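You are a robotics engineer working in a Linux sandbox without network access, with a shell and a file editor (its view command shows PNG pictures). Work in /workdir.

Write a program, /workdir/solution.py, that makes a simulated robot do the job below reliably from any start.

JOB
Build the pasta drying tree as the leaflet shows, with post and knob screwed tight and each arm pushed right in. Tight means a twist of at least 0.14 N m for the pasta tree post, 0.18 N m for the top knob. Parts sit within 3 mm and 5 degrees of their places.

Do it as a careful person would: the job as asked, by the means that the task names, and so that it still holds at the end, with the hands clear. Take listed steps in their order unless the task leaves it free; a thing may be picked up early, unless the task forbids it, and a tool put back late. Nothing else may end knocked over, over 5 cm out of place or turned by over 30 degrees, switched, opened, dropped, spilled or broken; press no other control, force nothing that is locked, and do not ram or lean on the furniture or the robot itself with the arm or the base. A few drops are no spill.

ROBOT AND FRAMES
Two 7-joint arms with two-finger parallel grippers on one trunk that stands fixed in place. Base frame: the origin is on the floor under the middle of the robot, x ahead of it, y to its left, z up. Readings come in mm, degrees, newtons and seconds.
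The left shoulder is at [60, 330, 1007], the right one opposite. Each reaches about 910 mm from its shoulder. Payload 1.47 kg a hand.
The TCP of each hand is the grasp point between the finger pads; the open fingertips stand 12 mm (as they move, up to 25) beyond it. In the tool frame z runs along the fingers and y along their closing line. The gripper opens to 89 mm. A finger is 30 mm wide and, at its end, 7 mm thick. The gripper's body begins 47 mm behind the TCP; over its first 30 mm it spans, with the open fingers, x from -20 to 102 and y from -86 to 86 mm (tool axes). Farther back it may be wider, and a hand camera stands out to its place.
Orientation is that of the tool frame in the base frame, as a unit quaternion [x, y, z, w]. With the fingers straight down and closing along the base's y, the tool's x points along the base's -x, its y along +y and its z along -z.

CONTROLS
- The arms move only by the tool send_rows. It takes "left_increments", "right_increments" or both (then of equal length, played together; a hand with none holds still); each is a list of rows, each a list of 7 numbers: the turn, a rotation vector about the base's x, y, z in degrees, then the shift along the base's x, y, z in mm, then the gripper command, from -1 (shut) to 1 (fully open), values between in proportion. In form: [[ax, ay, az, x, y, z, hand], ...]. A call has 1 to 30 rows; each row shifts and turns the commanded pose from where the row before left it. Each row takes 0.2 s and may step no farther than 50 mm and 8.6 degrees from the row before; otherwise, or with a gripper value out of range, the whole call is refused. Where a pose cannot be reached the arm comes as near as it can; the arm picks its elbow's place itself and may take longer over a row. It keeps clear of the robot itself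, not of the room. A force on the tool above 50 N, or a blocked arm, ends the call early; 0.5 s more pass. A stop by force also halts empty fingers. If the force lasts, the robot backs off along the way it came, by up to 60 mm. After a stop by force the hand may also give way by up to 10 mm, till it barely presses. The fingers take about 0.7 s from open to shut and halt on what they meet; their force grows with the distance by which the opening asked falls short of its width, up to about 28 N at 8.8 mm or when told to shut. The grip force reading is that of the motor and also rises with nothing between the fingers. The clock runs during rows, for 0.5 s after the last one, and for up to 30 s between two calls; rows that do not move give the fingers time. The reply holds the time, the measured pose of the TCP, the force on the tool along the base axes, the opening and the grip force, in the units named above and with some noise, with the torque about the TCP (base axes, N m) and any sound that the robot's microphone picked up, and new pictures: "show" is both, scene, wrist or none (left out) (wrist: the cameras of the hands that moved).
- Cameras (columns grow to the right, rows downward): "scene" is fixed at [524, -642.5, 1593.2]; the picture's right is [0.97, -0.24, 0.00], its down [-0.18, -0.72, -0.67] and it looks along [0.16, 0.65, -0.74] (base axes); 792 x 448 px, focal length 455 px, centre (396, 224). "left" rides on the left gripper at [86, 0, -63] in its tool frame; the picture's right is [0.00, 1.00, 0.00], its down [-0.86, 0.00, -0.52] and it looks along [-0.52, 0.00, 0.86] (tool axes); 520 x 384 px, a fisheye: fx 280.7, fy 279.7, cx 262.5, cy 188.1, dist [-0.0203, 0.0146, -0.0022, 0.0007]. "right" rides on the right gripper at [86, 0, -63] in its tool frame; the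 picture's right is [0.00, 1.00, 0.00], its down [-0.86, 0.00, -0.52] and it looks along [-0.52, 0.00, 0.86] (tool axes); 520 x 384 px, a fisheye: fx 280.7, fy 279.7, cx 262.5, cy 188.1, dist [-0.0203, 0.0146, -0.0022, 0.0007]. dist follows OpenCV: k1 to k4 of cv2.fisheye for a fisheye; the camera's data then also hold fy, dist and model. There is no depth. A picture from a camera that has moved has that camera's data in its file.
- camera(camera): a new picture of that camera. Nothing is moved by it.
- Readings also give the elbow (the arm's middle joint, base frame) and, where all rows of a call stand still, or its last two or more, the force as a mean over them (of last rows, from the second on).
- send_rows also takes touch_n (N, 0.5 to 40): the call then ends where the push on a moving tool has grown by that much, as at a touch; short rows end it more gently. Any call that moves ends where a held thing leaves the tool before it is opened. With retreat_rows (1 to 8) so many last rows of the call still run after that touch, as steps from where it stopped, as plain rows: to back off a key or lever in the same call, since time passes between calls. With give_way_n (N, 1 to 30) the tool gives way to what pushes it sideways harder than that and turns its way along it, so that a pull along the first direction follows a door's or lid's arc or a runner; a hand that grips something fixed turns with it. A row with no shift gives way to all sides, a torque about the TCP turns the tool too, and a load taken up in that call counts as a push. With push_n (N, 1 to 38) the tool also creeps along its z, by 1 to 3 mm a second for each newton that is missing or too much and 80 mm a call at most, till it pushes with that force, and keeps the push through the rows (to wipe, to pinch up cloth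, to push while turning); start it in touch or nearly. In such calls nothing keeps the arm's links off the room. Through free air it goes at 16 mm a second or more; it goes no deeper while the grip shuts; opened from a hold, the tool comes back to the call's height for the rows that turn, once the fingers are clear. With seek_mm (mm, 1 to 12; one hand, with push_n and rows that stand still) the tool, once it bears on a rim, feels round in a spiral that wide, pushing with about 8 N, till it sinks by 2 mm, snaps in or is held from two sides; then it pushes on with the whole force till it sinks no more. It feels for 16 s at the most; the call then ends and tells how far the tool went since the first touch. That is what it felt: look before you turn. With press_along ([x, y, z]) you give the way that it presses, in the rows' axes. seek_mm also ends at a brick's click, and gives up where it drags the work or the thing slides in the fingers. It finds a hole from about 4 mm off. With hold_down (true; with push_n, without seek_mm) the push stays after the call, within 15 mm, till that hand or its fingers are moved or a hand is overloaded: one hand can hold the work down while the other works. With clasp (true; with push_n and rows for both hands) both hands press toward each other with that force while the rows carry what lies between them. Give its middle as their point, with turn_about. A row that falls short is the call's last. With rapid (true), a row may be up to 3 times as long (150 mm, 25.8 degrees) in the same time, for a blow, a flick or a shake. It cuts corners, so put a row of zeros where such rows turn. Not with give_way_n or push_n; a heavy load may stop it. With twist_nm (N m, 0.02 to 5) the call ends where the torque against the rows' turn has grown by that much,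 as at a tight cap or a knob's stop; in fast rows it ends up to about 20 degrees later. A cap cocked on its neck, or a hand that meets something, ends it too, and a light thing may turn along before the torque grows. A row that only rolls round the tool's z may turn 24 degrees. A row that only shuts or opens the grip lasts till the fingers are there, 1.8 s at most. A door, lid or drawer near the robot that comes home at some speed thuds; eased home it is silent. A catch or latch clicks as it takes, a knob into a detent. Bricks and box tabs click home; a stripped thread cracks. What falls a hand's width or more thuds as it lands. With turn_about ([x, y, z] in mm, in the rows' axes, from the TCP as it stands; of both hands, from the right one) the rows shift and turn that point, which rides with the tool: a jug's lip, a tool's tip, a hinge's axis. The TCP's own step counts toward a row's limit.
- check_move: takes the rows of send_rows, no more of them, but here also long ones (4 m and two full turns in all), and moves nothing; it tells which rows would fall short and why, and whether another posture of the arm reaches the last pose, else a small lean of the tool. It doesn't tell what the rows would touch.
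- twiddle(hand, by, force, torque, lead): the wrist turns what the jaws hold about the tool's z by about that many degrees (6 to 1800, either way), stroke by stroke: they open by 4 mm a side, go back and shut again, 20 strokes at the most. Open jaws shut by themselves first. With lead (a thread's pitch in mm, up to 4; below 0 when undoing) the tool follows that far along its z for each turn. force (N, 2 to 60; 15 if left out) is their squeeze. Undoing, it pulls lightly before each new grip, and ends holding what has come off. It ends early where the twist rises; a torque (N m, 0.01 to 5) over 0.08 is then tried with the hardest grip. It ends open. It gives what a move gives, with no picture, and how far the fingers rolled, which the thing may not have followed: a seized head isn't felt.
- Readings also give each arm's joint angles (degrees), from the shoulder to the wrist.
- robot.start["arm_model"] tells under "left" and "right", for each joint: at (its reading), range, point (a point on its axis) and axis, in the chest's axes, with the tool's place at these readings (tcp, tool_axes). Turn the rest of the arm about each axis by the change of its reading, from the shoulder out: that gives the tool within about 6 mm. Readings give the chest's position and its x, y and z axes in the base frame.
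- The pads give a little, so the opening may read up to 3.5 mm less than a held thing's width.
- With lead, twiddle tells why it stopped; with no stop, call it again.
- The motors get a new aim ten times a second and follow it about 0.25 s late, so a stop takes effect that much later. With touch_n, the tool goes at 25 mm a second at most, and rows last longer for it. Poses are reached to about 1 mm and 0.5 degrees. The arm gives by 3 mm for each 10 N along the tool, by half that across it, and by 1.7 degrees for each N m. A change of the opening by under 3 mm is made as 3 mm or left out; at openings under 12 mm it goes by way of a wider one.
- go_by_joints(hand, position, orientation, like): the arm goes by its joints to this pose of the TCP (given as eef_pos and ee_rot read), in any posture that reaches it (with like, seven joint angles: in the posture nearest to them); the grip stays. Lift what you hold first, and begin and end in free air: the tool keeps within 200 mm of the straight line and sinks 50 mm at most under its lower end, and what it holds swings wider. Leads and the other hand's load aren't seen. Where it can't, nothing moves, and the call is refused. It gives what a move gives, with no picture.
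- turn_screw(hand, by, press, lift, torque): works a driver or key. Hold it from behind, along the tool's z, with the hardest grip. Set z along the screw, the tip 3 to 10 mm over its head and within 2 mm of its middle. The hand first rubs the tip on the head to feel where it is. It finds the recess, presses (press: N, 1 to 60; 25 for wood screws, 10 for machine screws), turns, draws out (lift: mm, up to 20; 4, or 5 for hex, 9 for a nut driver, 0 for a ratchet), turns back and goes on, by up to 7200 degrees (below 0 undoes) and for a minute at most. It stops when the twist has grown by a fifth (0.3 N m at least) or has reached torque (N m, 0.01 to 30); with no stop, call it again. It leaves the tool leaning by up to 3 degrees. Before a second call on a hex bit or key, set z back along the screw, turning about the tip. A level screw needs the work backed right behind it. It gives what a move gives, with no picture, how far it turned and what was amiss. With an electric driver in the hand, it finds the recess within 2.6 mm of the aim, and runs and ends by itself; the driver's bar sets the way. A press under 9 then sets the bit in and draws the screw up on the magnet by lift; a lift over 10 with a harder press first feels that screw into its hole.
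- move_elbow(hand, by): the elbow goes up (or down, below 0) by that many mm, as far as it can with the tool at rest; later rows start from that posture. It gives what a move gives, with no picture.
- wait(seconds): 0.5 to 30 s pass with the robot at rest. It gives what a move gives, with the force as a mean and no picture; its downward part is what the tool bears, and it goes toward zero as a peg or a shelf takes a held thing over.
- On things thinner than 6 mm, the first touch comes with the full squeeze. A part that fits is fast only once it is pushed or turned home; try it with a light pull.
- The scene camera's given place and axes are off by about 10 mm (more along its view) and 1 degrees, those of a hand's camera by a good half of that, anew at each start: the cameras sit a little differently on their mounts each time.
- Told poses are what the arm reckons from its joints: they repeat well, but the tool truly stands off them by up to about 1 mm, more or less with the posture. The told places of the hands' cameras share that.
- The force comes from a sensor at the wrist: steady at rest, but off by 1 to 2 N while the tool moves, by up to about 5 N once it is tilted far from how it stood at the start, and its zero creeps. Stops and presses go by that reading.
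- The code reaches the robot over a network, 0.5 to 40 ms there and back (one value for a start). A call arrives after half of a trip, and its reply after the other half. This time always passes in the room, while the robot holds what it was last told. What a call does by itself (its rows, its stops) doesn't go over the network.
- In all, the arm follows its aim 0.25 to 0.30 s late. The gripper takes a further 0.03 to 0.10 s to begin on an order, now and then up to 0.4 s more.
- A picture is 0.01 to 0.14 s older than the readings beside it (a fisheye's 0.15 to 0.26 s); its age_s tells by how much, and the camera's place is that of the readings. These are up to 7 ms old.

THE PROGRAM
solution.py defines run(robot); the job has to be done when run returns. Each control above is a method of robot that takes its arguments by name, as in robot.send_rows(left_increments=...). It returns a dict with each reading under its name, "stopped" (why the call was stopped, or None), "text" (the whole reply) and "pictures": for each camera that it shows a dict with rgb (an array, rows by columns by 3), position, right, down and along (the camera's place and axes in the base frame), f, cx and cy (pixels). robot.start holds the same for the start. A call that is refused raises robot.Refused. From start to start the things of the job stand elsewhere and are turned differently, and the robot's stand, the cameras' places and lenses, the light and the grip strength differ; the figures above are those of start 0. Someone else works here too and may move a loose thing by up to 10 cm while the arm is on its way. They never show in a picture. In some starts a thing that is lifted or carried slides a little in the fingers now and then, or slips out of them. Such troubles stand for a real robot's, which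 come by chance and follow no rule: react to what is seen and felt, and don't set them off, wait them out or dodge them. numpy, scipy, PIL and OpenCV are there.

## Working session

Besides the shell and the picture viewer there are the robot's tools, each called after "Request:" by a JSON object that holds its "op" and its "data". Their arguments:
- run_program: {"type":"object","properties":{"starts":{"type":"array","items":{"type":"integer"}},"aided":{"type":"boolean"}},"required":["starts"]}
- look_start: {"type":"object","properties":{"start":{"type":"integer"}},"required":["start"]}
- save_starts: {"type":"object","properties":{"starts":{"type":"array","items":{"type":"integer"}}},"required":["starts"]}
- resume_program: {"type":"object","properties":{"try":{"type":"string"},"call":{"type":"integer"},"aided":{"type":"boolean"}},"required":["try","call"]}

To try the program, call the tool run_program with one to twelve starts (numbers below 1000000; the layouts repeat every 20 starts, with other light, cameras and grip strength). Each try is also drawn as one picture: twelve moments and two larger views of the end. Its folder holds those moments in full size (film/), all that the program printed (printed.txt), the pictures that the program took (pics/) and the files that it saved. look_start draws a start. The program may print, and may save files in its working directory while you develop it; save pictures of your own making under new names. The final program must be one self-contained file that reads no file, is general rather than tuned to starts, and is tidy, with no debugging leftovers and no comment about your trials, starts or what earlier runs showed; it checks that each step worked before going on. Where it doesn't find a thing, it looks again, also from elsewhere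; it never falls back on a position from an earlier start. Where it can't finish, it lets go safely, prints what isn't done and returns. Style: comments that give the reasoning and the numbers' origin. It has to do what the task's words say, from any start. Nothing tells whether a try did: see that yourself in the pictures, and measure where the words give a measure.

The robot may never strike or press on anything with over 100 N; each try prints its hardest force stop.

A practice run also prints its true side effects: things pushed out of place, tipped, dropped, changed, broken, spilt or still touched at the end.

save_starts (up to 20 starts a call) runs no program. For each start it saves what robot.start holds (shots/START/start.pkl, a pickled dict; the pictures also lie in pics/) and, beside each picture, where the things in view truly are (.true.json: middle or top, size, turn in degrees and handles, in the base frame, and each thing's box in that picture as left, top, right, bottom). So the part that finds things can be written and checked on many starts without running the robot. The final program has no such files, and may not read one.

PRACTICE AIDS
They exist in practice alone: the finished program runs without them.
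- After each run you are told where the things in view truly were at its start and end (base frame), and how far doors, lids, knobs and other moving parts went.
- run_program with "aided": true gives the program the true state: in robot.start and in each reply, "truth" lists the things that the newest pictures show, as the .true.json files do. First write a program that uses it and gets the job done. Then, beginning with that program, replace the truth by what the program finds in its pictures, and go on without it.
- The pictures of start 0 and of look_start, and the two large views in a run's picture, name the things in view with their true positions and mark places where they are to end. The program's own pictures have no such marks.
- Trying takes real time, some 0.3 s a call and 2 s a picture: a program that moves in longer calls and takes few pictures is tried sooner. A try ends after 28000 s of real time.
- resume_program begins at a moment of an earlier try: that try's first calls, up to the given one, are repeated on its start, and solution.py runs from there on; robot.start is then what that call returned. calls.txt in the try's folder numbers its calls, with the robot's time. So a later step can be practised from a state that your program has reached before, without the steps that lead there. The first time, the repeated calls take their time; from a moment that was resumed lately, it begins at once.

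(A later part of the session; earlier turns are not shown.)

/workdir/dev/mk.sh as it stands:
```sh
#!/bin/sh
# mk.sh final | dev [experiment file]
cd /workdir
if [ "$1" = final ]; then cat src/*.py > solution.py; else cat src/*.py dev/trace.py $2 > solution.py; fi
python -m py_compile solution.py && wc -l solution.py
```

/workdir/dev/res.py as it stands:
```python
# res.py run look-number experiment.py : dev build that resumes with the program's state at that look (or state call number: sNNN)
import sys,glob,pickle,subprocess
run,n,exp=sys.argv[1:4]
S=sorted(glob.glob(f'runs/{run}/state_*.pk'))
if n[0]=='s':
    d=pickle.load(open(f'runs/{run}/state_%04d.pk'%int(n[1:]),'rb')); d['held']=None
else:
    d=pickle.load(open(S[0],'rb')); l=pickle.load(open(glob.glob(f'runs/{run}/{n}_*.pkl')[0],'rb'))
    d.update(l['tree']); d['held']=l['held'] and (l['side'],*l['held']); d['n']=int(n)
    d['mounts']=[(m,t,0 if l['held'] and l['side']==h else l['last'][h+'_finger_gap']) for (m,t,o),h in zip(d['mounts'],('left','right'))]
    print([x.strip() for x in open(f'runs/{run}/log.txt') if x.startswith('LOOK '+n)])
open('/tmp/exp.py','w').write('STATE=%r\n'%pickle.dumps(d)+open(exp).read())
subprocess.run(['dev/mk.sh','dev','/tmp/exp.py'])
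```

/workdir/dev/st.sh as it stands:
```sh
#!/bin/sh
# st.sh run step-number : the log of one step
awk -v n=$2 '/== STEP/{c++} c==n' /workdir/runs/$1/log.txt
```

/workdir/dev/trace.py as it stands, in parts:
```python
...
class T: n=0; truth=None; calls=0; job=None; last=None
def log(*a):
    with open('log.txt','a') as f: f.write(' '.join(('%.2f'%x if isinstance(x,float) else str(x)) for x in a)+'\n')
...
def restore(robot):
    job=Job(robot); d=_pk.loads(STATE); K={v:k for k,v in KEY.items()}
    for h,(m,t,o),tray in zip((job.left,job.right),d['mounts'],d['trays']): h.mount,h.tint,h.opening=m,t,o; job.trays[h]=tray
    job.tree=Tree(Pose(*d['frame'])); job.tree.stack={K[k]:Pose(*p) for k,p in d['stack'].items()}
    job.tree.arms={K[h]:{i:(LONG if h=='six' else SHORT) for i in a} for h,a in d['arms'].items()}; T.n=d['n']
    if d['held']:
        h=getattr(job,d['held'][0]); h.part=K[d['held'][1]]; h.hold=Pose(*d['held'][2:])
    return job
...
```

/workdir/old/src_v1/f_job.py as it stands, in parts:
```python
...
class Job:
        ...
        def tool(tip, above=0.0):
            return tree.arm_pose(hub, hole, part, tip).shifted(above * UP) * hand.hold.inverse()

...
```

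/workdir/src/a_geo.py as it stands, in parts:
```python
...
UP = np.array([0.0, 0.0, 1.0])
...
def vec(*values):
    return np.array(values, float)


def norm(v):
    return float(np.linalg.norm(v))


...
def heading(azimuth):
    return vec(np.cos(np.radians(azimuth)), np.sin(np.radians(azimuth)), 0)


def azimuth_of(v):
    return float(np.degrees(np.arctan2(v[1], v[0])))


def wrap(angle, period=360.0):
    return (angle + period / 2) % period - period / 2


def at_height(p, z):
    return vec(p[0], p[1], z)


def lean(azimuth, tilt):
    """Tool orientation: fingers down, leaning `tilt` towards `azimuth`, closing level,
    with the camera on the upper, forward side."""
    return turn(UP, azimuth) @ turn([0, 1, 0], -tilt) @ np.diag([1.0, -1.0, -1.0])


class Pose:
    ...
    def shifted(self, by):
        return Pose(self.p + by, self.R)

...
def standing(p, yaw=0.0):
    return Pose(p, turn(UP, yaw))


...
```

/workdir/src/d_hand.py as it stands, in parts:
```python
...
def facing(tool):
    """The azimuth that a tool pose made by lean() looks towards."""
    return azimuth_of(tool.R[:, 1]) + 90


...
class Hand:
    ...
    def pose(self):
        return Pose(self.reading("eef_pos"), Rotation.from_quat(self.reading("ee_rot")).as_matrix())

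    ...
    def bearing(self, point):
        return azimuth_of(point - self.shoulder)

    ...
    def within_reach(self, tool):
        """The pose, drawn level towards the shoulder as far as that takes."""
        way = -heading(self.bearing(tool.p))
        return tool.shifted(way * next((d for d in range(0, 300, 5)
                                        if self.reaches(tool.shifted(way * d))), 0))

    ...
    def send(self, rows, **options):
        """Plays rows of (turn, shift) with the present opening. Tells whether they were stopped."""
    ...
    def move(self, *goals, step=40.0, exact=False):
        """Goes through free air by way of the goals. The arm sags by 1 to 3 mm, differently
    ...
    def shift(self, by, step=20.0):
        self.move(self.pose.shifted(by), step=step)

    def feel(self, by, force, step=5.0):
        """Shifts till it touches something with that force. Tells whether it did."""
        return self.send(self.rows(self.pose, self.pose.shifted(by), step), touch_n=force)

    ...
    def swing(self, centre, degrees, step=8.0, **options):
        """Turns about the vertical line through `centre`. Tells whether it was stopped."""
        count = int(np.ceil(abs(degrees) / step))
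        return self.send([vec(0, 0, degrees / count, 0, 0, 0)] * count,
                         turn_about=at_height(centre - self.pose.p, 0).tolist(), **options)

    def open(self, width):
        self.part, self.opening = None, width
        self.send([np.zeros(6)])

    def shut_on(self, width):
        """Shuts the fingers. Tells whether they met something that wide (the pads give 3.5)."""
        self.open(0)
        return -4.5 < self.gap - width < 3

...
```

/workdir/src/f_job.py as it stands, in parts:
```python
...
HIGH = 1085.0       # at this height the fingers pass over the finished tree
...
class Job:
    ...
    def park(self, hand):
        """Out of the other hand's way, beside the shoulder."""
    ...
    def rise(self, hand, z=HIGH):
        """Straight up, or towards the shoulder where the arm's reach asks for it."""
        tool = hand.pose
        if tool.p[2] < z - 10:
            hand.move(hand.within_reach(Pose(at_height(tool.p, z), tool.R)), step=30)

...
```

```bash
cd /workdir; dev/st.sh 023_start2 10 | grep -vE "take|survey|find|refit|rise|park" | cut -c1-150 | tail -22
cat > dev/rods.py <<'E'
def rods(robot,tag=''):
    robot.camera(camera='scene'); h=[x for x in T.truth if 'six' in x['name']][0]; c=vec(*h['centre']); f=[x for x in T.truth if 'foot' in x['name']][0]
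    L=[x for x in T.truth if 'drying' in x['name'] and x['centre'][2]>850]; D={}
    for x in L: D[('L' if 'long' in x['name'] else 'S')+str(int((azimuth_of(vec(*x['centre'])-c)-h['yaw']+15)%360//30))]=norm((vec(*x['centre'])-c)[:2])-x['size'][0]/2
    log('RODS',tag,c,h['yaw'],'ft',f['foot_top_z'],*['%s %.1f'%(k,D[k]) for k in sorted(D,key=lambda k:(k[0],int(k[1:])))],'sum %.1f'%sum(D.values()),len(D))
    return c,L,h
def true_grip(robot,j,h,az,kind='long',r=None):
    c,L,hx=rods(robot)
    x=min([x for x in L if kind in x['name']],key=lambda x:abs(wrap(azimuth_of(c-x['centre'])-az)))
    p=vec(*x['centre']); a=azimuth_of(c-p); j.tree.frame=standing(at_height(c,740))
    if r: p=at_height(c-r*heading(a),p[2])
    p[2]=(931 if kind=='long' else 1002)-2
    h.opening=30; tool=Pose(p+13.5*UP,lean(a,45)); j.rise(h); h.move(h.within_reach(Pose(at_height(tool.p,HIGH),tool.R)),tool.shifted(40*UP)); h.move(tool,step=20,exact=True); h.shut_on(10); h.shift(2*UP)
    return c,a
E
cat dev/rods.py > dev/e19.py; cat >> dev/e19.py <<'E'
def experiment(robot):
    j=restore(robot); h=j.left
    for step in (4,)*6+(1,)*6+(8,)*6:
        c,a=true_grip(robot,j,h,10,r=120); h.feel(heading(a)*15,3,step=1.5); rods(robot,'pushed')
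        if step==1: h.swing(c,-30,step=1); h.swing(c,-30,step=1)
        else: h.swing(c,-60,step=step)
        rods(robot,'swung %g'%step)
        h.feel(heading(facing(h.pose))*15,3,step=1.5); rods(robot,'pushed')
        h.open(24); h.shift(40*UP)
        if c[0]>775: break
E
python dev/res.py 023_start2 115 dev/e19.py
```

```text
   enter.move l t1037 [574.9  23.1 946.2] az6.4 F [0.  0.1 0. ] Tz-0.05 g9.6 J 24 11 13 118 -68 33 96 
   enter.move l t1038 [573.9  22.2 945.2] az6.3 F [ 0.  -0.1 -0.1] Tz-0.02 g9.6 J 24 11 13 118 -67 33 96 
   enter.move l t1039 [573.9  23.4 945.7] az6.4 F [ 0.  -0.3  0.1] Tz-0.01 g9.6 J 24 11 13 118 -68 33 96 
   push.feel l t1041 [579.2  23.8 945.2] az6.4 F [ 0.3 -0.1 -0.5] Tz-0.01 g9.6 J 24 12 12 117 -68 33 96 STOP stopped in row 7 (left hand): the force o
   enter.shift l t1042 [573.6  23.5 945.1] az6.4 F [ 0.3 -0.3  0.2] Tz0.00 g9.6 J 24 11 12 118 -68 33 97 
   enter.move l t1043 [574.6  22.3 947.5] az6.4 F [ 0.3 -0.1  0.1] Tz-0.02 g9.6 J 24 11 13 117 -67 34 95 
   enter.move l t1044 [573.6  23.2 947. ] az6.4 F [ 0.3 -0.3 -0.1] Tz0.01 g9.6 J 24 11 13 118 -68 33 96 
   push.feel l t1046 [578.1  23.2 946.2] az6.4 F [-0.4 -0.3 -0.8] Tz-0.01 g9.6 J 24 11 12 117 -68 33 96 STOP stopped in row 5 (left hand): the force o
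   enter.shift l t1047 [573.8  24.  947.6] az6.4 F [ 0.1 -0.1 -0.1] Tz-0.02 g9.6 J 24 10 13 118 -68 33 96 
   enter.move l t1047 [574.4  22.8 944.2] az5.9 F [0.2 0.  0.3] Tz-0.03 g9.6 J 24 11 12 118 -68 33 96 
   enter.move l t1048 [573.4  22.2 944.2] az6.4 F [-0.1 -0.2  0.1] Tz-0.02 g9.6 J 24 11 13 118 -68 33 97 
   enter.move l t1049 [574.6  23.4 944.2] az6.3 F [ 0.  -0.2  0.1] Tz-0.01 g9.6 J 24 11 12 118 -68 34 96 
   push.feel l t1053 [593.9  25.6 944.8] az6.3 F [-0.6 -0.7  0.1] Tz-0.04 g9.6 J 23 13 12 115 -68 33 94 STOP stopped in row 15 (left hand): the force 
   add_arm.swing l t1057 [644.  127.8 944.4] az-57.0 F [-0.1  0.  -1.4] Tz0.37 g10.0 J -57 53 78 116 -44 21 -19 
   add_arm.feel l t1058 [645.1 128.2 944.7] az-56.8 F [ 2.5  1.8 -0.7] Tz0.21 g10.0 J -57 53 78 116 -44 21 -19 STOP stopped in row 3 (left hand): the 
   add_arm.open l t1059 [642.9 126.5 944.7] az-57.3 F [-0.1 -0.4  0.2] Tz-0.05 g23.6 J -57 53 78 116 -44 21 -20 
   add_arm.shift l t1060 [643.7 127.7 984.9] az-57.2 F [0.5 0.  0.5] Tz-0.11 g23.6 J -59 52 84 115 -41 26 -20 
   sight_arm.move l t1061 [580.4 198.2 991.5] az-54.2 F [ 0.3 -0.1  0.3] Tz-0.11 g49.6 J -84 58 92 135 -44 16 -24 
LOOK 068_sight_arm t1062 call 775
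   TRUE foot [705  40 761] y158 t0; six- [705  40 931] y-174 t0; L r106.0 z928 y-54; L r109.1 z927 y-117; squa [ 705   40 1002] y-175 t0; spac [705  4
   locate True by [6.2 3.3] -0.5 err [0.8 0.1] -0.5 s 0.85
   ARM tip 10.44 true 11.02
1453 solution.py
['LOOK 115_sight_arm t1612 call 1202']
```

Request:
{"op": "resume_program", "data": {"try": "023_start2", "call": 1204, "aided": true}}

```text
start 2: the program ran to its end; ended at 1623 s after 5 calls; force stops 1, the hardest at 54 N; side effects: pasta short is still touched; picture: runs/027_start2/film.png
truly, at the start (base frame, mm): pasta tree foot middle [689.0, 38.0, 761.0], turned -92.0 degrees; six-sided hub middle [595.0, -165.0, 757.0], turned -90.0 degrees; long drying arm middle [679.0, 480.0, 761.0], turned 4.0 degrees; long drying arm middle [682.0, 445.0, 761.0], turned 4.0 degrees; long drying arm middle [685.0, 410.0, 761.0], turned 4.0 degrees; long drying arm middle [687.0, 375.0, 761.0], turned 4.0 degrees; long drying arm middle [690.0, 341.0, 761.0], turned 4.0 degrees; long drying arm middle [692.0, 306.0, 761.0], turned 4.0 degrees; square hub middle [695.0, -165.0, 757.0], turned -90.0 degrees; short drying arm middle [630.0, -261.0, 761.0], turned 0.0 degrees; short drying arm middle [630.0, -296.0, 761.0], turned 0.0 degrees; short drying arm middle [630.0, -331.0, 761.0], turned 0.0 degrees; short drying arm middle [630.0, -366.0, 761.0], turned 0.0 degrees; spacer sleeve middle [790.0, -165.0, 766.0], turned -90.0 degrees; pasta tree post middle [696.0, 260.0, 766.0], turned -86.0 degrees; top knob middle [790.0, -255.0, 761.0], turned -90.0 degrees
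truly, at the end (base frame, mm): pasta tree foot middle [739.0, 55.0, 761.0], turned 140.0 degrees; six-sided hub middle [740.0, 55.0, 931.0], turned 167.0 degrees; long drying arm middle [845.0, 27.0, 927.0], turned 165.0 degrees; long drying arm middle [767.0, -52.0, 926.0], turned 103.0 degrees; long drying arm middle [660.0, -22.0, 926.0], turned 43.0 degrees; long drying arm middle [636.0, 84.0, 926.0], turned -16.0 degrees; long drying arm middle [713.0, 163.0, 925.0], turned -77.0 degrees; long drying arm middle [822.0, 132.0, 924.0], turned -138.0 degrees; square hub middle [739.0, 55.0, 1002.0], turned 165.0 degrees; short drying arm middle [819.0, 36.0, 999.0], turned 167.0 degrees; short drying arm middle [764.0, 133.0, 999.0], turned -109.0 degrees; short drying arm middle [663.0, 76.0, 997.0], turned -16.0 degrees; short drying arm middle [718.0, -21.0, 999.0], turned 75.0 degrees; spacer sleeve middle [740.0, 55.0, 967.0], turned 153.0 degrees; pasta tree post middle [740.0, 55.0, 898.0], turned 121.0 degrees; top knob middle [740.0, 55.0, 1032.0], turned 153.0 degrees
                                                                                                                                 ~~~~~~^^^^^^^^^^^^^^^^^^^^^^^^^
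  File "solution.py", line 1387, in _move
    return _mv0(s,*goals,**k)
  File "solution.py", line 640, in move
    raise Setback(f"the {self.side} hand met something on its way")
<run_path>.Setback: the left hand met something on its way
```

```bash
cd /workdir; grep -E "RODS|swing|Trace|Error|SETB" runs/027_start2/log.txt | cut -c1-190
```

```text
RODS  [740.  55. 931.] 166.00 ft [740.0, 782.0] L0 13.0 L2 15.3 L4 15.1 L6 13.7 L8 17.5 L10 17.1 S0 12.6 S3 11.6 S6 13.8 S9 14.1 sum 143.7 10
SETBACK the left hand met something on its way
Traceback (most recent call last):
```

```bash
cd /workdir; sed -i 's/r=120/r=180/' dev/e19.py; sed -i 's/tool.shifted(40\*UP)); h.move(tool,step=20,exact=True)/tool.shifted(90*UP),exact=True); assert not h.feel(-90*UP,4); h.move(tool,exact=True)/' dev/e19.py dev/rods.py; sed -i 's/h.shift(40\*UP)/h.shift(90*UP)/' dev/e19.py; python dev/res.py 023_start2 115 dev/e19.py
```

```text
1453 solution.py
['LOOK 115_sight_arm t1612 call 1202']
```

Request:
{"op": "resume_program", "data": {"try": "023_start2", "call": 1204, "aided": true}}

```text
start 2: the program ran to its end; ended at 1689 s after 55 calls; force stops 0; side effects: none; picture: runs/028_start2/film.png
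truly, at the start (base frame, mm): pasta tree foot middle [689.0, 38.0, 761.0], turned -92.0 degrees; six-sided hub middle [595.0, -165.0, 757.0], turned -90.0 degrees; long drying arm middle [679.0, 480.0, 761.0], turned 4.0 degrees; long drying arm middle [682.0, 445.0, 761.0], turned 4.0 degrees; long drying arm middle [685.0, 410.0, 761.0], turned 4.0 degrees; long drying arm middle [687.0, 375.0, 761.0], turned 4.0 degrees; long drying arm middle [690.0, 341.0, 761.0], turned 4.0 degrees; long drying arm middle [692.0, 306.0, 761.0], turned 4.0 degrees; square hub middle [695.0, -165.0, 757.0], turned -90.0 degrees; short drying arm middle [630.0, -261.0, 761.0], turned 0.0 degrees; short drying arm middle [630.0, -296.0, 761.0], turned 0.0 degrees; short drying arm middle [630.0, -331.0, 761.0], turned 0.0 degrees; short drying arm middle [630.0, -366.0, 761.0], turned 0.0 degrees; spacer sleeve middle [790.0, -165.0, 766.0], turned -90.0 degrees; pasta tree post middle [696.0, 260.0, 766.0], turned -86.0 degrees; top knob middle [790.0, -255.0, 761.0], turned -90.0 degrees
truly, at the end (base frame, mm): pasta tree foot middle [843.0, 141.0, 761.0], turned 3.0 degrees; six-sided hub middle [843.0, 141.0, 931.0], turned 27.0 degrees; long drying arm middle [743.0, 95.0, 926.0], turned 24.0 degrees; long drying arm middle [753.0, 204.0, 925.0], turned -36.0 degrees; long drying arm middle [852.0, 250.0, 926.0], turned -96.0 degrees; long drying arm middle [939.0, 187.0, 927.0], turned -155.0 degrees; long drying arm middle [933.0, 76.0, 924.0], turned 144.0 degrees; long drying arm middle [830.0, 29.0, 924.0], turned 83.0 degrees; square hub middle [843.0, 142.0, 1002.0], turned 25.0 degrees; short drying arm middle [768.0, 107.0, 998.0], turned 25.0 degrees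; short drying arm middle [875.0, 66.0, 998.0], turned 112.0 degrees; short drying arm middle [917.0, 173.0, 999.0], turned -157.0 degrees; short drying arm middle [809.0, 213.0, 999.0], turned -64.0 degrees; spacer sleeve middle [843.0, 141.0, 967.0], turned 13.0 degrees; pasta tree post middle [843.0, 141.0, 898.0], turned -16.0 degrees; top knob middle [843.0, 141.0, 1032.0], turned 13.0 degrees
```

```bash
cd /workdir; grep -E "RODS|swing|Trace|Error|SETB" runs/028_start2/log.txt | cut -c1-170 | sed 's/ft .740.0, 782.0.//; s/ J .*//'
```

```text
RODS  [740.  55. 931.] 166.00  L0 13.0 L2 15.3 L4 15.1 L6 13.7 L8 17.5 L10 17.1 S0 12.6 S3 11.6 S6 13.8 S9 14.1 sum 143.7 10
RODS pushed [740.  55. 931.] 166.00  L0 11.7 L2 15.3 L4 15.1 L6 13.7 L8 17.5 L10 17.1 S0 12.6 S3 11.6 S6 13.8 S9 14.1 sum 142.5 10
   experiment.swing l t1636 [695.6 231.3 946.2] az-74.7 F [-1.3  2.6  0.4] Tz0.47 g13.2
RODS swung 4 [774.  72. 931.] 119.00  L0 10.5 L2 15.2 L4 15.4 L6 14.6 L8 18.4 L10 16.5 S0 12.1 S3 11.7 S6 15.3 S9 13.9 sum 143.6 10
RODS pushed [775.  71. 931.] 118.00  L0 11.0 L2 15.4 L4 15.1 L6 14.6 L8 18.5 L10 16.3 S0 12.6 S3 11.7 S6 14.8 S9 14.4 sum 144.3 10
RODS  [775.  71. 931.] 118.00  L0 11.0 L2 15.4 L4 15.1 L6 15.0 L8 18.5 L10 17.1 S0 12.6 S3 11.7 S6 14.8 S9 14.4 sum 145.6 10
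RODS pushed [775.  71. 931.] 118.00  L0 11.9 L2 13.4 L4 15.1 L6 15.0 L8 18.5 L10 17.6 S0 12.1 S3 11.7 S6 13.9 S9 14.4 sum 143.7 10
   experiment.swing l t1661 [699.  235.4 945.6] az-64.3 F [-3.2  3.4  1.6] Tz0.34 g12.8
RODS swung 4 [812.  99. 931.] 73.00  L0 10.9 L2 12.8 L4 15.8 L6 15.4 L8 18.7 L10 16.6 S0 12.6 S3 11.9 S6 14.7 S9 14.2 sum 143.7 10
RODS pushed [813.  99. 931.] 72.00  L0 10.9 L2 13.5 L4 15.6 L6 14.8 L8 18.1 L10 16.5 S0 12.6 S3 11.9 S6 15.0 S9 14.6 sum 143.4 10
RODS  [813.  99. 931.] 72.00  L0 10.9 L2 14.1 L4 15.6 L6 14.8 L8 18.1 L10 16.5 S0 12.6 S3 11.9 S6 15.0 S9 14.2 sum 143.7 10
RODS pushed [813.  99. 931.] 72.00  L0 10.9 L2 13.5 L4 14.7 L6 14.8 L8 18.1 L10 15.5 S0 12.6 S3 11.9 S6 15.0 S9 14.2 sum 141.1 10
   experiment.swing l t1685 [697.7 242.6 946. ] az-49.1 F [-4.   3.6  0.6] Tz0.48 g13.2
RODS swung 4 [842. 140. 932.] 28.00 ft [740.0, 783.0] L0 11.9 L2 13.4 L4 14.3 L6 14.6 L8 18.5 L10 16.3 S0 13.5 S3 11.2 S6 14.4 S9 14.8 sum 142.9 10
RODS pushed [843. 141. 931.] 27.00  L0 11.5 L2 13.4 L4 14.9 L6 15.1 L8 17.8 L10 16.0 S0 13.1 S3 12.1 S6 14.8 S9 14.0 sum 142.7 10
```

```bash
cd /workdir; cat dev/rods.py > dev/e20.py; cat >> dev/e20.py <<'E'
def smooth(h,c,deg,n,**o):
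    w=np.sin(np.pi*(np.arange(n)+.5)/n); w/=w.sum()
    h.send([vec(0,0,deg*x,0,0,0) for x in w],turn_about=at_height(c-h.pose.p,0).tolist(),**o)
def experiment(robot):
    j=restore(robot); h=j.right; j.park(j.left)
    for n in (30,30,30,30,0,0,0,0):
        c,L,hx=rods(robot); sq=[x for x in T.truth if 'square' in x['name']][0]
        ah=h.bearing(c); a=ah+45+wrap(sq['yaw']-ah-45,90)
        h.opening=78; tool=Pose(at_height(c,1018),lean(a,45)); j.rise(h); h.move(h.within_reach(Pose(at_height(tool.p,HIGH),tool.R)),tool.shifted(50*UP),exact=True)
        assert not h.feel(-50*UP,4); h.move(tool,exact=True); h.shut_on(54); rods(robot,'gripped')
        if n: smooth(h,c,-90,n)
        else: h.swing(c,-90,step=8)
        rods(robot,'swung %d'%n)
        h.open(78); h.shift(60*UP)
    rods(robot)
E
python dev/res.py 023_start2 s929 dev/e20.py; for s in 5 6; do echo == $s; grep -nE "STEP|SETBACK|FAR|NEAR" runs/023_start$s/log.txt | head -30; done
```

```text
1458 solution.py
== 5
1:== STEP get_ready call 0 t 0.00
28:== STEP set_post call 40 t 47.20
71:== STEP screw post 4 0.20 call 76 t 95.50
156:SETBACK the tree isn't where it was
159:== STEP screw post 4 0.20 call 160 t 220.30
175:   NEAR screw. [6.5 6.1 5.4 4.9 5.  5.4 6.2 6.9]
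180:SETBACK the tree isn't where it was
183:== STEP screw post 4 0.20 call 181 t 254.30
188:   NEAR screw. [37.2 28.7 20.8 14.2 10.2  9.9 10.9 11.9 11.9 11.9 11.9 11.3 11.2 11.  11.5 11.1]
202:SETBACK the tree isn't where it was
205:== STEP screw post 4 0.20 call 198 t 281.60
261:SETBACK the tree isn't where it was
264:== STEP screw post 4 0.20 call 256 t 366.20
295:== STEP thread six-sided hub call 282 t 395.60
324:SETBACK the tree isn't where it was
326:SETBACK the right hand met something on its way
328:SETBACK the right hand met something on its way
330:SETBACK the right hand met something on its way
331:== STEP thread six-sided hub call 310 t 432.30
333:SETBACK the right hand met something on its way
335:SETBACK the right hand met something on its way
337:SETBACK the right hand met something on its way
347:== STEP thread six-sided hub call 322 t 451.10
372:SETBACK the tree isn't where it was
374:SETBACK the right hand fell short of its aim
384:== STEP thread six-sided hub call 353 t 493.20
409:SETBACK the tree isn't where it was
411:SETBACK the right hand met something on its way
413:SETBACK the right hand met something on its way
415:SETBACK the right hand met something on its way
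== 6
1:== STEP get_ready call 0 t 0.00
28:== STEP set_post call 41 t 47.90
67:== STEP screw post 4 0.20 call 77 t 95.20
435:   NEAR screw. [ 6.6  5.4  3.6  2.1  5.  12.  21.8 31.9]
443:== STEP thread six-sided hub call 440 t 616.20
486:== STEP thread spacer call 475 t 663.40
526:SETBACK the spacer didn't go on
537:== STEP thread spacer call 521 t 738.10
563:SETBACK the right hand fell short of its aim
565:SETBACK the right hand fell short of its aim
566:== STEP thread spacer call 541 t 764.30
592:SETBACK the right hand fell short of its aim
594:SETBACK the right hand fell short of its aim
595:== STEP thread spacer call 561 t 790.80
621:SETBACK the right hand fell short of its aim
623:SETBACK the right hand fell short of its aim
624:== STEP thread spacer call 583 t 815.20
650:SETBACK the right hand fell short of its aim
652:SETBACK the right hand fell short of its aim
653:== STEP thread spacer call 602 t 839.30
679:SETBACK the right hand fell short of its aim
681:SETBACK the right hand fell short of its aim
```

Request:
{"op": "resume_program", "data": {"try": "023_start2", "call": 929, "aided": true}}

```text
start 2: the program ran to its end; ended at 1279 s after 6 calls; force stops 0; side effects: none; picture: runs/029_start2/film.png
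truly, at the start (base frame, mm): pasta tree foot middle [689.0, 38.0, 761.0], turned -92.0 degrees; six-sided hub middle [595.0, -165.0, 757.0], turned -90.0 degrees; long drying arm middle [679.0, 480.0, 761.0], turned 4.0 degrees; long drying arm middle [682.0, 445.0, 761.0], turned 4.0 degrees; long drying arm middle [685.0, 410.0, 761.0], turned 4.0 degrees; long drying arm middle [687.0, 375.0, 761.0], turned 4.0 degrees; long drying arm middle [690.0, 341.0, 761.0], turned 4.0 degrees; long drying arm middle [692.0, 306.0, 761.0], turned 4.0 degrees; square hub middle [695.0, -165.0, 757.0], turned -90.0 degrees; short drying arm middle [630.0, -261.0, 761.0], turned 0.0 degrees; short drying arm middle [630.0, -296.0, 761.0], turned 0.0 degrees; short drying arm middle [630.0, -331.0, 761.0], turned 0.0 degrees; short drying arm middle [630.0, -366.0, 761.0], turned 0.0 degrees; spacer sleeve middle [790.0, -165.0, 766.0], turned -90.0 degrees; pasta tree post middle [696.0, 260.0, 766.0], turned -86.0 degrees; top knob middle [790.0, -255.0, 761.0], turned -90.0 degrees
truly, at the end (base frame, mm): pasta tree foot middle [726.0, 49.0, 761.0], turned -18.0 degrees; six-sided hub middle [726.0, 49.0, 931.0], turned 9.0 degrees; long drying arm middle [621.0, 34.0, 928.0], turned 8.0 degrees; long drying arm middle [660.0, 133.0, 927.0], turned -51.0 degrees; long drying arm middle [770.0, 149.0, 927.0], turned -114.0 degrees; long drying arm middle [832.0, 61.0, 927.0], turned -174.0 degrees; long drying arm middle [792.0, -40.0, 926.0], turned 126.0 degrees; long drying arm middle [679.0, -53.0, 925.0], turned 65.0 degrees; square hub middle [727.0, 49.0, 1002.0], turned 7.0 degrees; short drying arm middle [630.0, -261.0, 761.0], turned 0.0 degrees; short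 drying arm middle [630.0, -296.0, 761.0], turned 0.0 degrees; short drying arm middle [630.0, -331.0, 761.0], turned 0.0 degrees; short drying arm middle [630.0, -366.0, 761.0], turned 0.0 degrees; spacer sleeve middle [727.0, 49.0, 967.0], turned -5.0 degrees; pasta tree post middle [726.0, 49.0, 898.0], turned -37.0 degrees; top knob middle [726.0, 49.0, 1032.0], turned -5.0 degrees

                                                                      ~~~~~~^^^^^^^^^^^^^^^^^^^^^^^^^^^^^^^^^^^^^^^^^^^^^^^^^^^^^^^^^^^^^^^^^^^^^^^^^^^^^^^^^^^^
  File "solution.py", line 1387, in _move
    return _mv0(s,*goals,**k)
  File "solution.py", line 645, in move
    raise Shortfall(f"the {self.side} hand fell short of its aim")
<run_path>.Shortfall: the right hand fell short of its aim
```

```bash
cd /workdir; grep -E "RODS|swing|smooth|Trace|Error|SETB" runs/029_start2/log.txt | cut -c1-170 | sed 's/ft .740.0, 782.0.//; s/ J .*//'
```

```text
RODS  [726.  49. 931.] 9.00  L0 11.7 L2 14.3 L4 11.8 L6 11.1 L8 17.3 L10 15.8 sum 81.9 6
SETBACK the right hand fell short of its aim
Traceback (most recent call last):
```

```bash
cd /workdir; head -8 runs/029_start2/log.txt | cut -c1-420; echo; sed -n '146,160p;318,333p' runs/023_start5/log.txt | cut -c1-200; echo; sed -n '505,527p;558,565p' runs/023_start6/log.txt | cut -c1-330
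```

```text
   rise.move l t1269 [ 529.    20.6 1084.9] az8.1 F [0.5 0.  0.3] Tz-0.04 g49.6 J 13 -6 30 120 -61 44 91 
   park.move l t1272 [ 540.2  478.8 1084.6] az-0.3 F [ 0.3 -0.8 -0.1] Tz0.02 g49.6 J 28 -23 -43 126 -11 41 -10 
RODS  [726.  49. 931.] 9.00 ft [740.0, 782.0] L0 11.7 L2 14.3 L4 11.8 L6 11.1 L8 17.3 L10 15.8 sum 81.9 6
   NEAR experiment. [341.5 277.7 223.  182.  150.2 126.7  81.2  18.   18.   12.7   9.3   6.9   4.6   5.7  12.7  21. ]
   FAR experiment. [ 726.   49. 1068.]
   experiment.move r t1276 [ 692.7   30.9 1078.9] az97.1 F [ 0.4 -0.1 -0.2] Tz0.08 g78.5 J 16 59 -1 22 45 90 -77  right hand out of reach, approached as far as the arm can: row 14 (row 14: the arm is stretched; short by 6.0 mm and 0.0 degrees)
   experiment.move r t1278 [ 693.4   30.4 1076.2] az97.1 F [ 0.6 -0.4 -0.4] Tz0.10 g78.5 J 15 57 0 24 43 88 -78  right hand out of reach, approached as far as the arm can: row 1 (row 1: the arm is stretched; short by 39.0 mm and 0.0 degrees)
   experiment.move r t1279 [ 693.7   31.8 1076.4] az97.2 F [0.4 0.  0.2] Tz0.09 g78.5 J 15 59 0 21 43 89 -77  right hand out of reach, approached as far as the arm can: row 1 (row 1: the arm is stretched; short by 38.0 mm and 0.0 degrees)

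   stroke. l t200 [646.5  35.7 887.4] az33.2 F [-5.6  5.2  5. ] Tz0.04 g25.3 J 173 -84 -98 100 -152 121 111 
   stroke.<genexpr> l t201 [646.8  33.2 886.9] az-7.0 F [-0.4  0.   3.9] Tz0.01 g25.3 J 143 -77 -101 124 -164 75 103 
   stroke.<genexpr> l t203 [646.5  32.1 886.9] az-46.8 F [-0.4 -1.2  3.9] Tz-0.07 g25.3 J 134 -82 -103 105 -174 11 92 
   stroke.<genexpr> l t205 [645.4  36.4 886.7] az-86.1 F [ 2.5 -0.2  5.5] Tz0.00 g25.3 J 175 -90 -121 23 -162 -68 82 
   stroke. l t206 [645.3  36.3 886.7] az-86.0 F [3.8 0.3 4. ] Tz-0.04 g25.3 J 175 -90 -121 23 -162 -68 82  left hand out of reach, approached as far as the arm can: row 1 (row 1: joint 1 at its end (1
   stroke.open l t207 [645.3  36.3 886.7] az-86.0 F [0.3 0.6 0.8] Tz-0.05 g40.0 J 175 -90 -121 23 -162 -68 82 
   screw.move l t210 [645.6  33.3 885.5] az-27.0 F [0.6 0.2 0.2] Tz-0.05 g40.0 J 131 -98 -97 121 -172 47 77 
LOOK 019_screw t211 call 157
   TRUE foot [645  38 761] y-98 t0; post [645  38 900] y131 t0;
   locate False by [0. 0.] 0.0 err [ 1.6 -3.9] False s 0.03
SETBACK the tree isn't where it was
   rise.move l t213 [ 646.    33.5 1084.8] az-27.1 F [-0.2  0.6 -0.4] Tz-0.06 g40.0 J 132 -83 -76 120 -141 52 66 
   park.move l t216 [ 540.5  479.3 1084.1] az0.1 F [ 0.2  0.  -0.2] Tz0.01 g40.0 J 83 -81 -54 119 -78 88 29 
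== STEP screw post 4 0.20 call 160 t 220.30
   screw.move l t224 [583.9  65.  923.6] az-27.1 F [0.7 0.6 0.2] Tz-0.10 g49.9 J 161 -43 -127 139 7 -65 -35 
   thread.move r t426 [ 585.9    9.1 1066.3] az32.6 F [ 2.2 -0.7 -0.2] Tz0.21 g55.9 J 29 2 2 126 -6 -4 5 
LOOK 034_thread t430 call 307
   held-true [ 10.4 -19.3  -0.4] ztop [1028.0, 1055.0] tilt 1 yaw -56.00
   TRUE foot [643  46 761] y-101 t0; six- [ 579   15 1041] y-56 t1; post [643  46 898] y-112 t0;
   hold six-sided hub d [-0.5 -0.2  5.9] pitch 3.6 s 0.08 prior 0.09
   locate False by [0. 0.] 0.0 err [0.7 0.2] False s 0.05
SETBACK the tree isn't where it was
   rise.move r t430 [ 624.4  -73.4 1063. ] az25.5 F [6.8 5.5 3.4] Tz-0.17 g55.7 J 19 1 6 128 7 -7 -8 STOP stopped in row 1 (right hand): the arm was blocked; the comm
SETBACK the right hand met something on its way
   rise.move r t431 [ 491.4  113.2 1075.2] az44.9 F [-18.4  17.    3.1] Tz-1.79 g55.9 J 35 0 7 127 -16 -5 15 STOP stopped in row 1 (right hand): the arm was blocked; the comm
SETBACK the right hand met something on its way
   put_back.move r t432 [ 669.1 -298.4 1037.3] az3.4 F [ -0.7 -30.4  -4. ] Tz2.22 g55.9 J 16 2 -14 131 -3 -7 2 STOP stopped in row 2 (right hand): the arm was blocked; the comm
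SETBACK the right hand met something on its way
== STEP thread six-sided hub call 310 t 432.30
   rise.move r t433 [ 500.4  109.7 1075.6] az44.0 F [-17.8  18.    4.6] Tz-1.72 g55.9 J 33 1 7 126 -21 -4 19 STOP stopped in row 2 (right hand): the arm was blocked; the comm
SETBACK the right hand met something on its way

LOOK 043_take t691 call 495
   refit spacer s 0.98 moved [0.1 0.2 0. ] err [-0.7  0.4  0.3]
   take.shut_on r t692 [ 845.8 -265.   777.9] az4.8 F [ 0.8 -0.7  0. ] Tz0.08 g27.6 J 6 59 -1 77 5 3 -3 
   take.shift r t694 [ 846.1 -265.   833. ] az4.8 F [ 0.6 -0.8 -0.5] Tz0.08 g27.6 J 6 52 -1 79 4 8 -3 
   rise.move r t697 [ 846.4 -263.9 1082.3] az5.1 F [ 0.7 -0.9 -0.1] Tz0.08 g27.6 J 6 38 -3 61 3 40 -2 
   thread.move r t700 [ 660.2 -106.9 1072.7] az20.2 F [ 0.7 -0.9 -0.3] Tz0.10 g27.6 J 17 5 2 110 0 24 0 
LOOK 044_thread t701 call 501
   held-true [-0.6 -0.6 -0.1] ztop [1039.0, 1084.0] tilt 0 yaw -74.00
   TRUE foot [726 -81 761] y-95 t0; six- [726 -81 931] y-70 t0; spac [ 661 -106 1061] y-74 t0; post [726 -81 898] y-112 t0;
   hold spacer d [0.  0.  0.2] pitch 0.0 s 0.79 prior 0.79
   locate True by [-0.2 -0.2] 0.0 err [-0.1 -0.1] -0.1 s 0.79
   thread.move r t703 [ 725.9  -81.6 1071.5] az20.3 F [ 0.5 -1.  -0.2] Tz0.10 g27.1 J 18 19 2 92 -2 28 1 
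   thread.move r t704 [ 725.4  -80.5 1071.6] az20.8 F [ 0.4 -1.   0. ] Tz0.09 g27.1 J 18 19 2 92 -2 28 1 
   thread.move r t704 [ 726.   -81.4 1072.4] az20.3 F [ 0.5 -0.8 -0.3] Tz0.09 g27.1 J 18 19 2 91 -2 28 1 
   lower.feel r t707 [ 726.   -80.8 1036.3] az20.3 F [ 1.5 -0.2 -0.9] Tz0.08 g27.1 J 18 21 2 95 -2 23 1 STOP stopped in row 9 (right hand): the force on the tool changed
   lower.stir r t709 [ 726.6  -81.3 1035.1] az20.2 F [ 3.1  0.4 -0.6] Tz0.08 g27.1 J 18 21 2 96 -2 23 1 
   lower.feel r t711 [ 726.5  -80.8 1012.4] az20.2 F [ 1.5  0.2 -1. ] Tz0.09 g27.1 J 18 22 2 97 -2 20 2 STOP stopped in row 7 (right hand): the force on the tool changed
   lower.stir r t714 [ 726.7  -81.2 1010.6] az20.4 F [ 1.9  1.1 -0.8] Tz0.10 g27.1 J 18 22 2 97 -2 19 2 
   lower.feel r t716 [726.7 -81.3 989.3] az20.4 F [ 1.3  0.5 -0.4] Tz0.07 g27.1 J 18 23 2 99 -2 17 2 STOP stopped in row 6 (right hand): the force on the tool changed
   lower.stir r t718 [726.9 -82.  987.5] az20.3 F [ 3.4  0.4 -0.4] Tz0.09 g27.1 J 18 23 2 99 -3 16 2 
   lower.feel r t720 [726.7 -81.4 985.1] az20.4 F [ 1.4 -0.1 -0.9] Tz0.09 g27.1 J 18 24 2 99 -3 16 2 STOP stopped in row 5 (right hand): the force on the tool changed
SETBACK the spacer didn't go on
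   rise.move r t721 [ 725.3  -80.8 1086. ] az20.4 F [ 0.6 -0.7 -0.7] Tz0.09 g27.1 J 18 19 2 89 -2 31 1 
   find square hub 1 [1.1]
   find spacer 1 [0.4]
   find knob 1 [0.5]
   find short arm 4 [0.9 0.7 0.9 1.6]
   take.move r t756 [ 664.7 -381.6 1058.9] az0.8 F [ 0.8 -0.8 -0.3] Tz0.05 g50.8 J 161 -61 -87 27 97 -91 -169  right hand out of reach, approached as far as the arm can: row 2 (row 2: joint 6 at its end (1 is at the shoulder); short by 38.0 mm and 2.0 degrees)
SETBACK the right hand fell short of its aim
   rise.move r t756 [ 663.4 -381.4 1062.6] az0.8 F [ 0.8 -0.8  0. ] Tz0.05 g50.8 J 163 -61 -87 24 96 -92 -170  right hand out of reach, approached as far as the arm can: row 1 (row 1: joint 6 at its end (1 is at the shoulder); short by 22.0 mm and 0.0 degrees)
SETBACK the right hand fell short of its aim
```

```bash
cd /workdir && ls && ls src dev runs && wc -l src/*.py && cat src/a_geo.py src/b_parts.py
```

```text
__pycache__
dev
old
pics
runs
shots
solution.py
src
start0
v
dev:
base0.py
base1.py
cal0.py
cal1.py
cal2.py
chg.py
col.py
crop.py
dims.py
e1.py
e10.py
e11.py
e12.py
e13.py
e14.py
e15.py
e16.py
e17.py
e18.py
e19.py
e2.py
e20.py
e3.py
e4.py
e5.py
e6.py
e7.py
e8.py
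e9.py
kin.py
lg.sh
mk.sh
mont.py
mounts.pkl
r2.py
reach.py
res.py
rods.py
show.py
st.sh
t1.py
t2.py
tl.sh
trace.py
vis0.py
vlib.py
x1.py

runs:
002_start0
003_start0
004_start0
005_start0
006_start0
007_start0
008_start0
009_start0
010_start0
011_start0
012_start0
013_start0
014_start0
015_start0
016_start1
016_start2
016_start3
016_start4
016_start5
016_start6
017_start10
017_start11
017_start12
017_start13
017_start14
017_start15
017_start16
017_start17
017_start18
017_start7
017_start8
017_start9
018_start0
018_start1
019_start0
020_start1
020_start2
020_start5
020_start6
021_start5
022_start5
023_start1
023_start2
023_start5
023_start6
024_start2
025_start2
026_start2
027_start2
028_start2
029_start2

src:
a_geo.py
b_parts.py
c_view.py
d_hand.py
e_tree.py
f_job.py
   98 src/a_geo.py
   92 src/b_parts.py
  339 src/c_view.py
  166 src/d_hand.py
   84 src/e_tree.py
  521 src/f_job.py
 1300 total
from contextlib import suppress

import cv2
import numpy as np
from scipy.spatial import ConvexHull
from scipy.spatial.transform import Rotation

UP = np.array([0.0, 0.0, 1.0])
LEFT, RIGHT = "left", "right"


# ---------------------------------------------------------------- geometry

def vec(*values):
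    return np.array(values, float)


def norm(v):
    return float(np.linalg.norm(v))


def unit(v):
    return np.asarray(v, float) / np.linalg.norm(v, axis=-1, keepdims=True)


def turn(axis, degrees):
    return Rotation.from_rotvec(np.asarray(axis, float) * degrees, degrees=True).as_matrix()


def turn_between(R_from, R_to):
    """Rotation vector (degrees, base axes) that takes one orientation to the other."""
    return Rotation.from_matrix(R_to @ R_from.T).as_rotvec(degrees=True)


def heading(azimuth):
    return vec(np.cos(np.radians(azimuth)), np.sin(np.radians(azimuth)), 0)


def azimuth_of(v):
    return float(np.degrees(np.arctan2(v[1], v[0])))


def wrap(angle, period=360.0):
    return (angle + period / 2) % period - period / 2


def at_height(p, z):
    return vec(p[0], p[1], z)


def lean(azimuth, tilt):
    """Tool orientation: fingers down, leaning `tilt` towards `azimuth`, closing level,
    with the camera on the upper, forward side."""
    return turn(UP, azimuth) @ turn([0, 1, 0], -tilt) @ np.diag([1.0, -1.0, -1.0])


class Pose:
    def __init__(self, p, R=np.eye(3)):
        self.p, self.R = np.array(p, float), np.array(R, float)

    def __call__(self, points):
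        return np.asarray(points, float) @ self.R.T + self.p

    def __mul__(self, other):
        return Pose(self(other.p), self.R @ other.R)

    def inverse(self):
        return Pose(-self.p @ self.R, self.R.T)

    def shifted(self, by):
        return Pose(self.p + by, self.R)

    def nudged(self, twist):
        """Shifted by twist[:3] (mm) and turned about its origin by twist[3:] (degrees)."""
        return Pose(self.p + twist[:3], turn(twist[3:], 1) @ self.R)

    def swung(self, centre, degrees):
        """Turned about the vertical line through `centre`."""
        R = turn(UP, degrees)
        return Pose(centre + R @ (self.p - centre), R @ self.R)

    @property
    def yaw(self):
        return azimuth_of(self.R[:, 0])

    @property
    def axis(self):
        return self.R[:, 2]


def standing(p, yaw=0.0):
    return Pose(p, turn(UP, yaw))


def lying(p, azimuth):
    """A part's pose with its axis level, pointing to `azimuth`."""
    return Pose(p, turn(UP, azimuth) @ turn([0, 1, 0], 90))


# ---------------------------------------------------------------- the parts
# Sizes (mm) were measured on the parts. A part is a few convex solids, each given by its corners,
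# about its own z axis, and marks: rims and creases with the normals of the faces they lie on.

def ring(radius, z, n=48, phase=0.0):
    a = np.radians(phase + np.arange(n) * 360 / n)
    return np.column_stack([radius * np.cos(a), radius * np.sin(a), np.full(n, float(z))])


def lathe(*profile, n=32):
    return np.vstack([ring(radius, z, n) for radius, z in profile])


def box(xs, ys, zs):
    return np.array([(x, y, z) for x in xs for y in ys for z in zs], float)


def rim(points, *normals):
    return np.vstack([points, points[:1]]), np.array(normals)


class Part:
    def __init__(self, name, colour, width, solids, marks=(), sides=0):
        self.name, self.colour, self.width = name, colour, width
        self.solids, self.marks, self.sides = solids, list(marks), sides
        self.faces = [np.unique(ConvexHull(s).equations.round(4), axis=0) for s in solids]
        heights = np.vstack(solids)[:, 2]
        self.low, self.high = heights.min(), heights.max()
        self.length = self.high - self.low

    def hides(self, eye, points, grown):
        """Which points lie in or behind the part, grown by that much (all in its own frame)."""
        hidden = np.zeros(len(points), bool)
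        for faces in self.faces:
            start = faces[:, :3] @ eye + faces[:, 3] - grown
            end = points @ faces[:, :3].T + faces[:, 3] - grown
            share = start / (start - end + 1e-12)
            enters = np.where(start > 0, np.where(end < 0, share, 2), 0).max(1)
            leaves = np.where((start < 0) & (end > 0), share, 1).min(1)
            hidden |= enters < leaves
        return hidden


def hub(name, sides, width):
    """A prism 26 high with a bore of 17 and a hole of 10.5 in each side; x goes through a hole."""
    radius = width / 2 / np.cos(np.pi / sides)
    top, bottom = (ring(radius, z, sides, -180 / sides) for z in (13, -13))
    marks = [rim(ring(8.5, 13), UP), rim(ring(8.5, -13), -UP)]
    for i in range(sides):
        face, before = heading(i * 360 / sides), heading((i - 1) * 360 / sides)
        marks += [rim(lying(face * width / 2, i * 360 / sides)(ring(5.25, 0, 24)), face),
                  (top[[i, (i + 1) % sides]], np.array([face, UP])),
                  (np.array([top[i], bottom[i]]), np.array([face, before]))]
    return Part(name, "dark", width, [np.vstack([top, bottom])], marks, sides)


def arm(name, length):
    return Part(name, "pale", 10, [lathe((5.05, -length / 2), (5.05, length / 2), n=24)])


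FOOT = Part("foot", "dark", 200, [lathe((100, 3), (100, 23), (95, 28), n=96)])
POST = Part("post", "pale", 26,
            [lathe((13.1, -130), (13.1, 20)), lathe((8.05, 20), (8.05, 112), (5.7, 115))])
HEX = hub("six-sided hub", 6, 56)
SQUARE = hub("square hub", 4, 54)
SPACER = Part("spacer", "pale", 27, [lathe((14.1, -22.3), (14.1, 22.3))],
              [rim(ring(r, 22.3 * end), UP * end) for r in (8.4, 14.1) for end in (1, -1)])
KNOB = Part("knob", "red", 33, [lathe((14.3, -17), (15.9, -12), (16.8, -6), (17.3, 0), (17, 6),
                                      (14.5, 11), (9.4, 14.5), (4, 17))])
LONG = arm("long arm", 190)
SHORT = arm("short arm", 135)

TABLE_Z, TRAY_Z = 740.0, 744.0
# Heights of the parts' origins in the finished tree: the foot is 28 thick, the post's shoulder
# is 150 above it, and the hubs (26), the spacer (45) and the knob (34) are stacked on that.
TREE_Z = {FOOT: TABLE_Z, POST: 898.0, HEX: 931.0, SPACER: 966.5, SQUARE: 1002.0, KNOB: 1032.0}


def finger_tip(gap):
    """How far the fingertips stand beyond the TCP: they swing on links 57 long."""
    return np.sqrt(57 ** 2 - (gap / 2 - 8) ** 2) - 32


def gripper_boxes(gap):
    """Pad, knuckle and links of the finger on the +y side, as (xs, ys, zs) in the tool frame."""
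    y, z = gap / 2, finger_tip(gap)
    return [((-15, 15), (y, y + 8), (z - 52, z)),
            ((-11, 11), (y, y + 15), (z - 60, z - 18)),
            ((-19, 19), (0.7 * y, y + 22), (z - 85, z - 48)),
            ((-12, 12), (y, y + 45), (z - 90, z - 60))]
```

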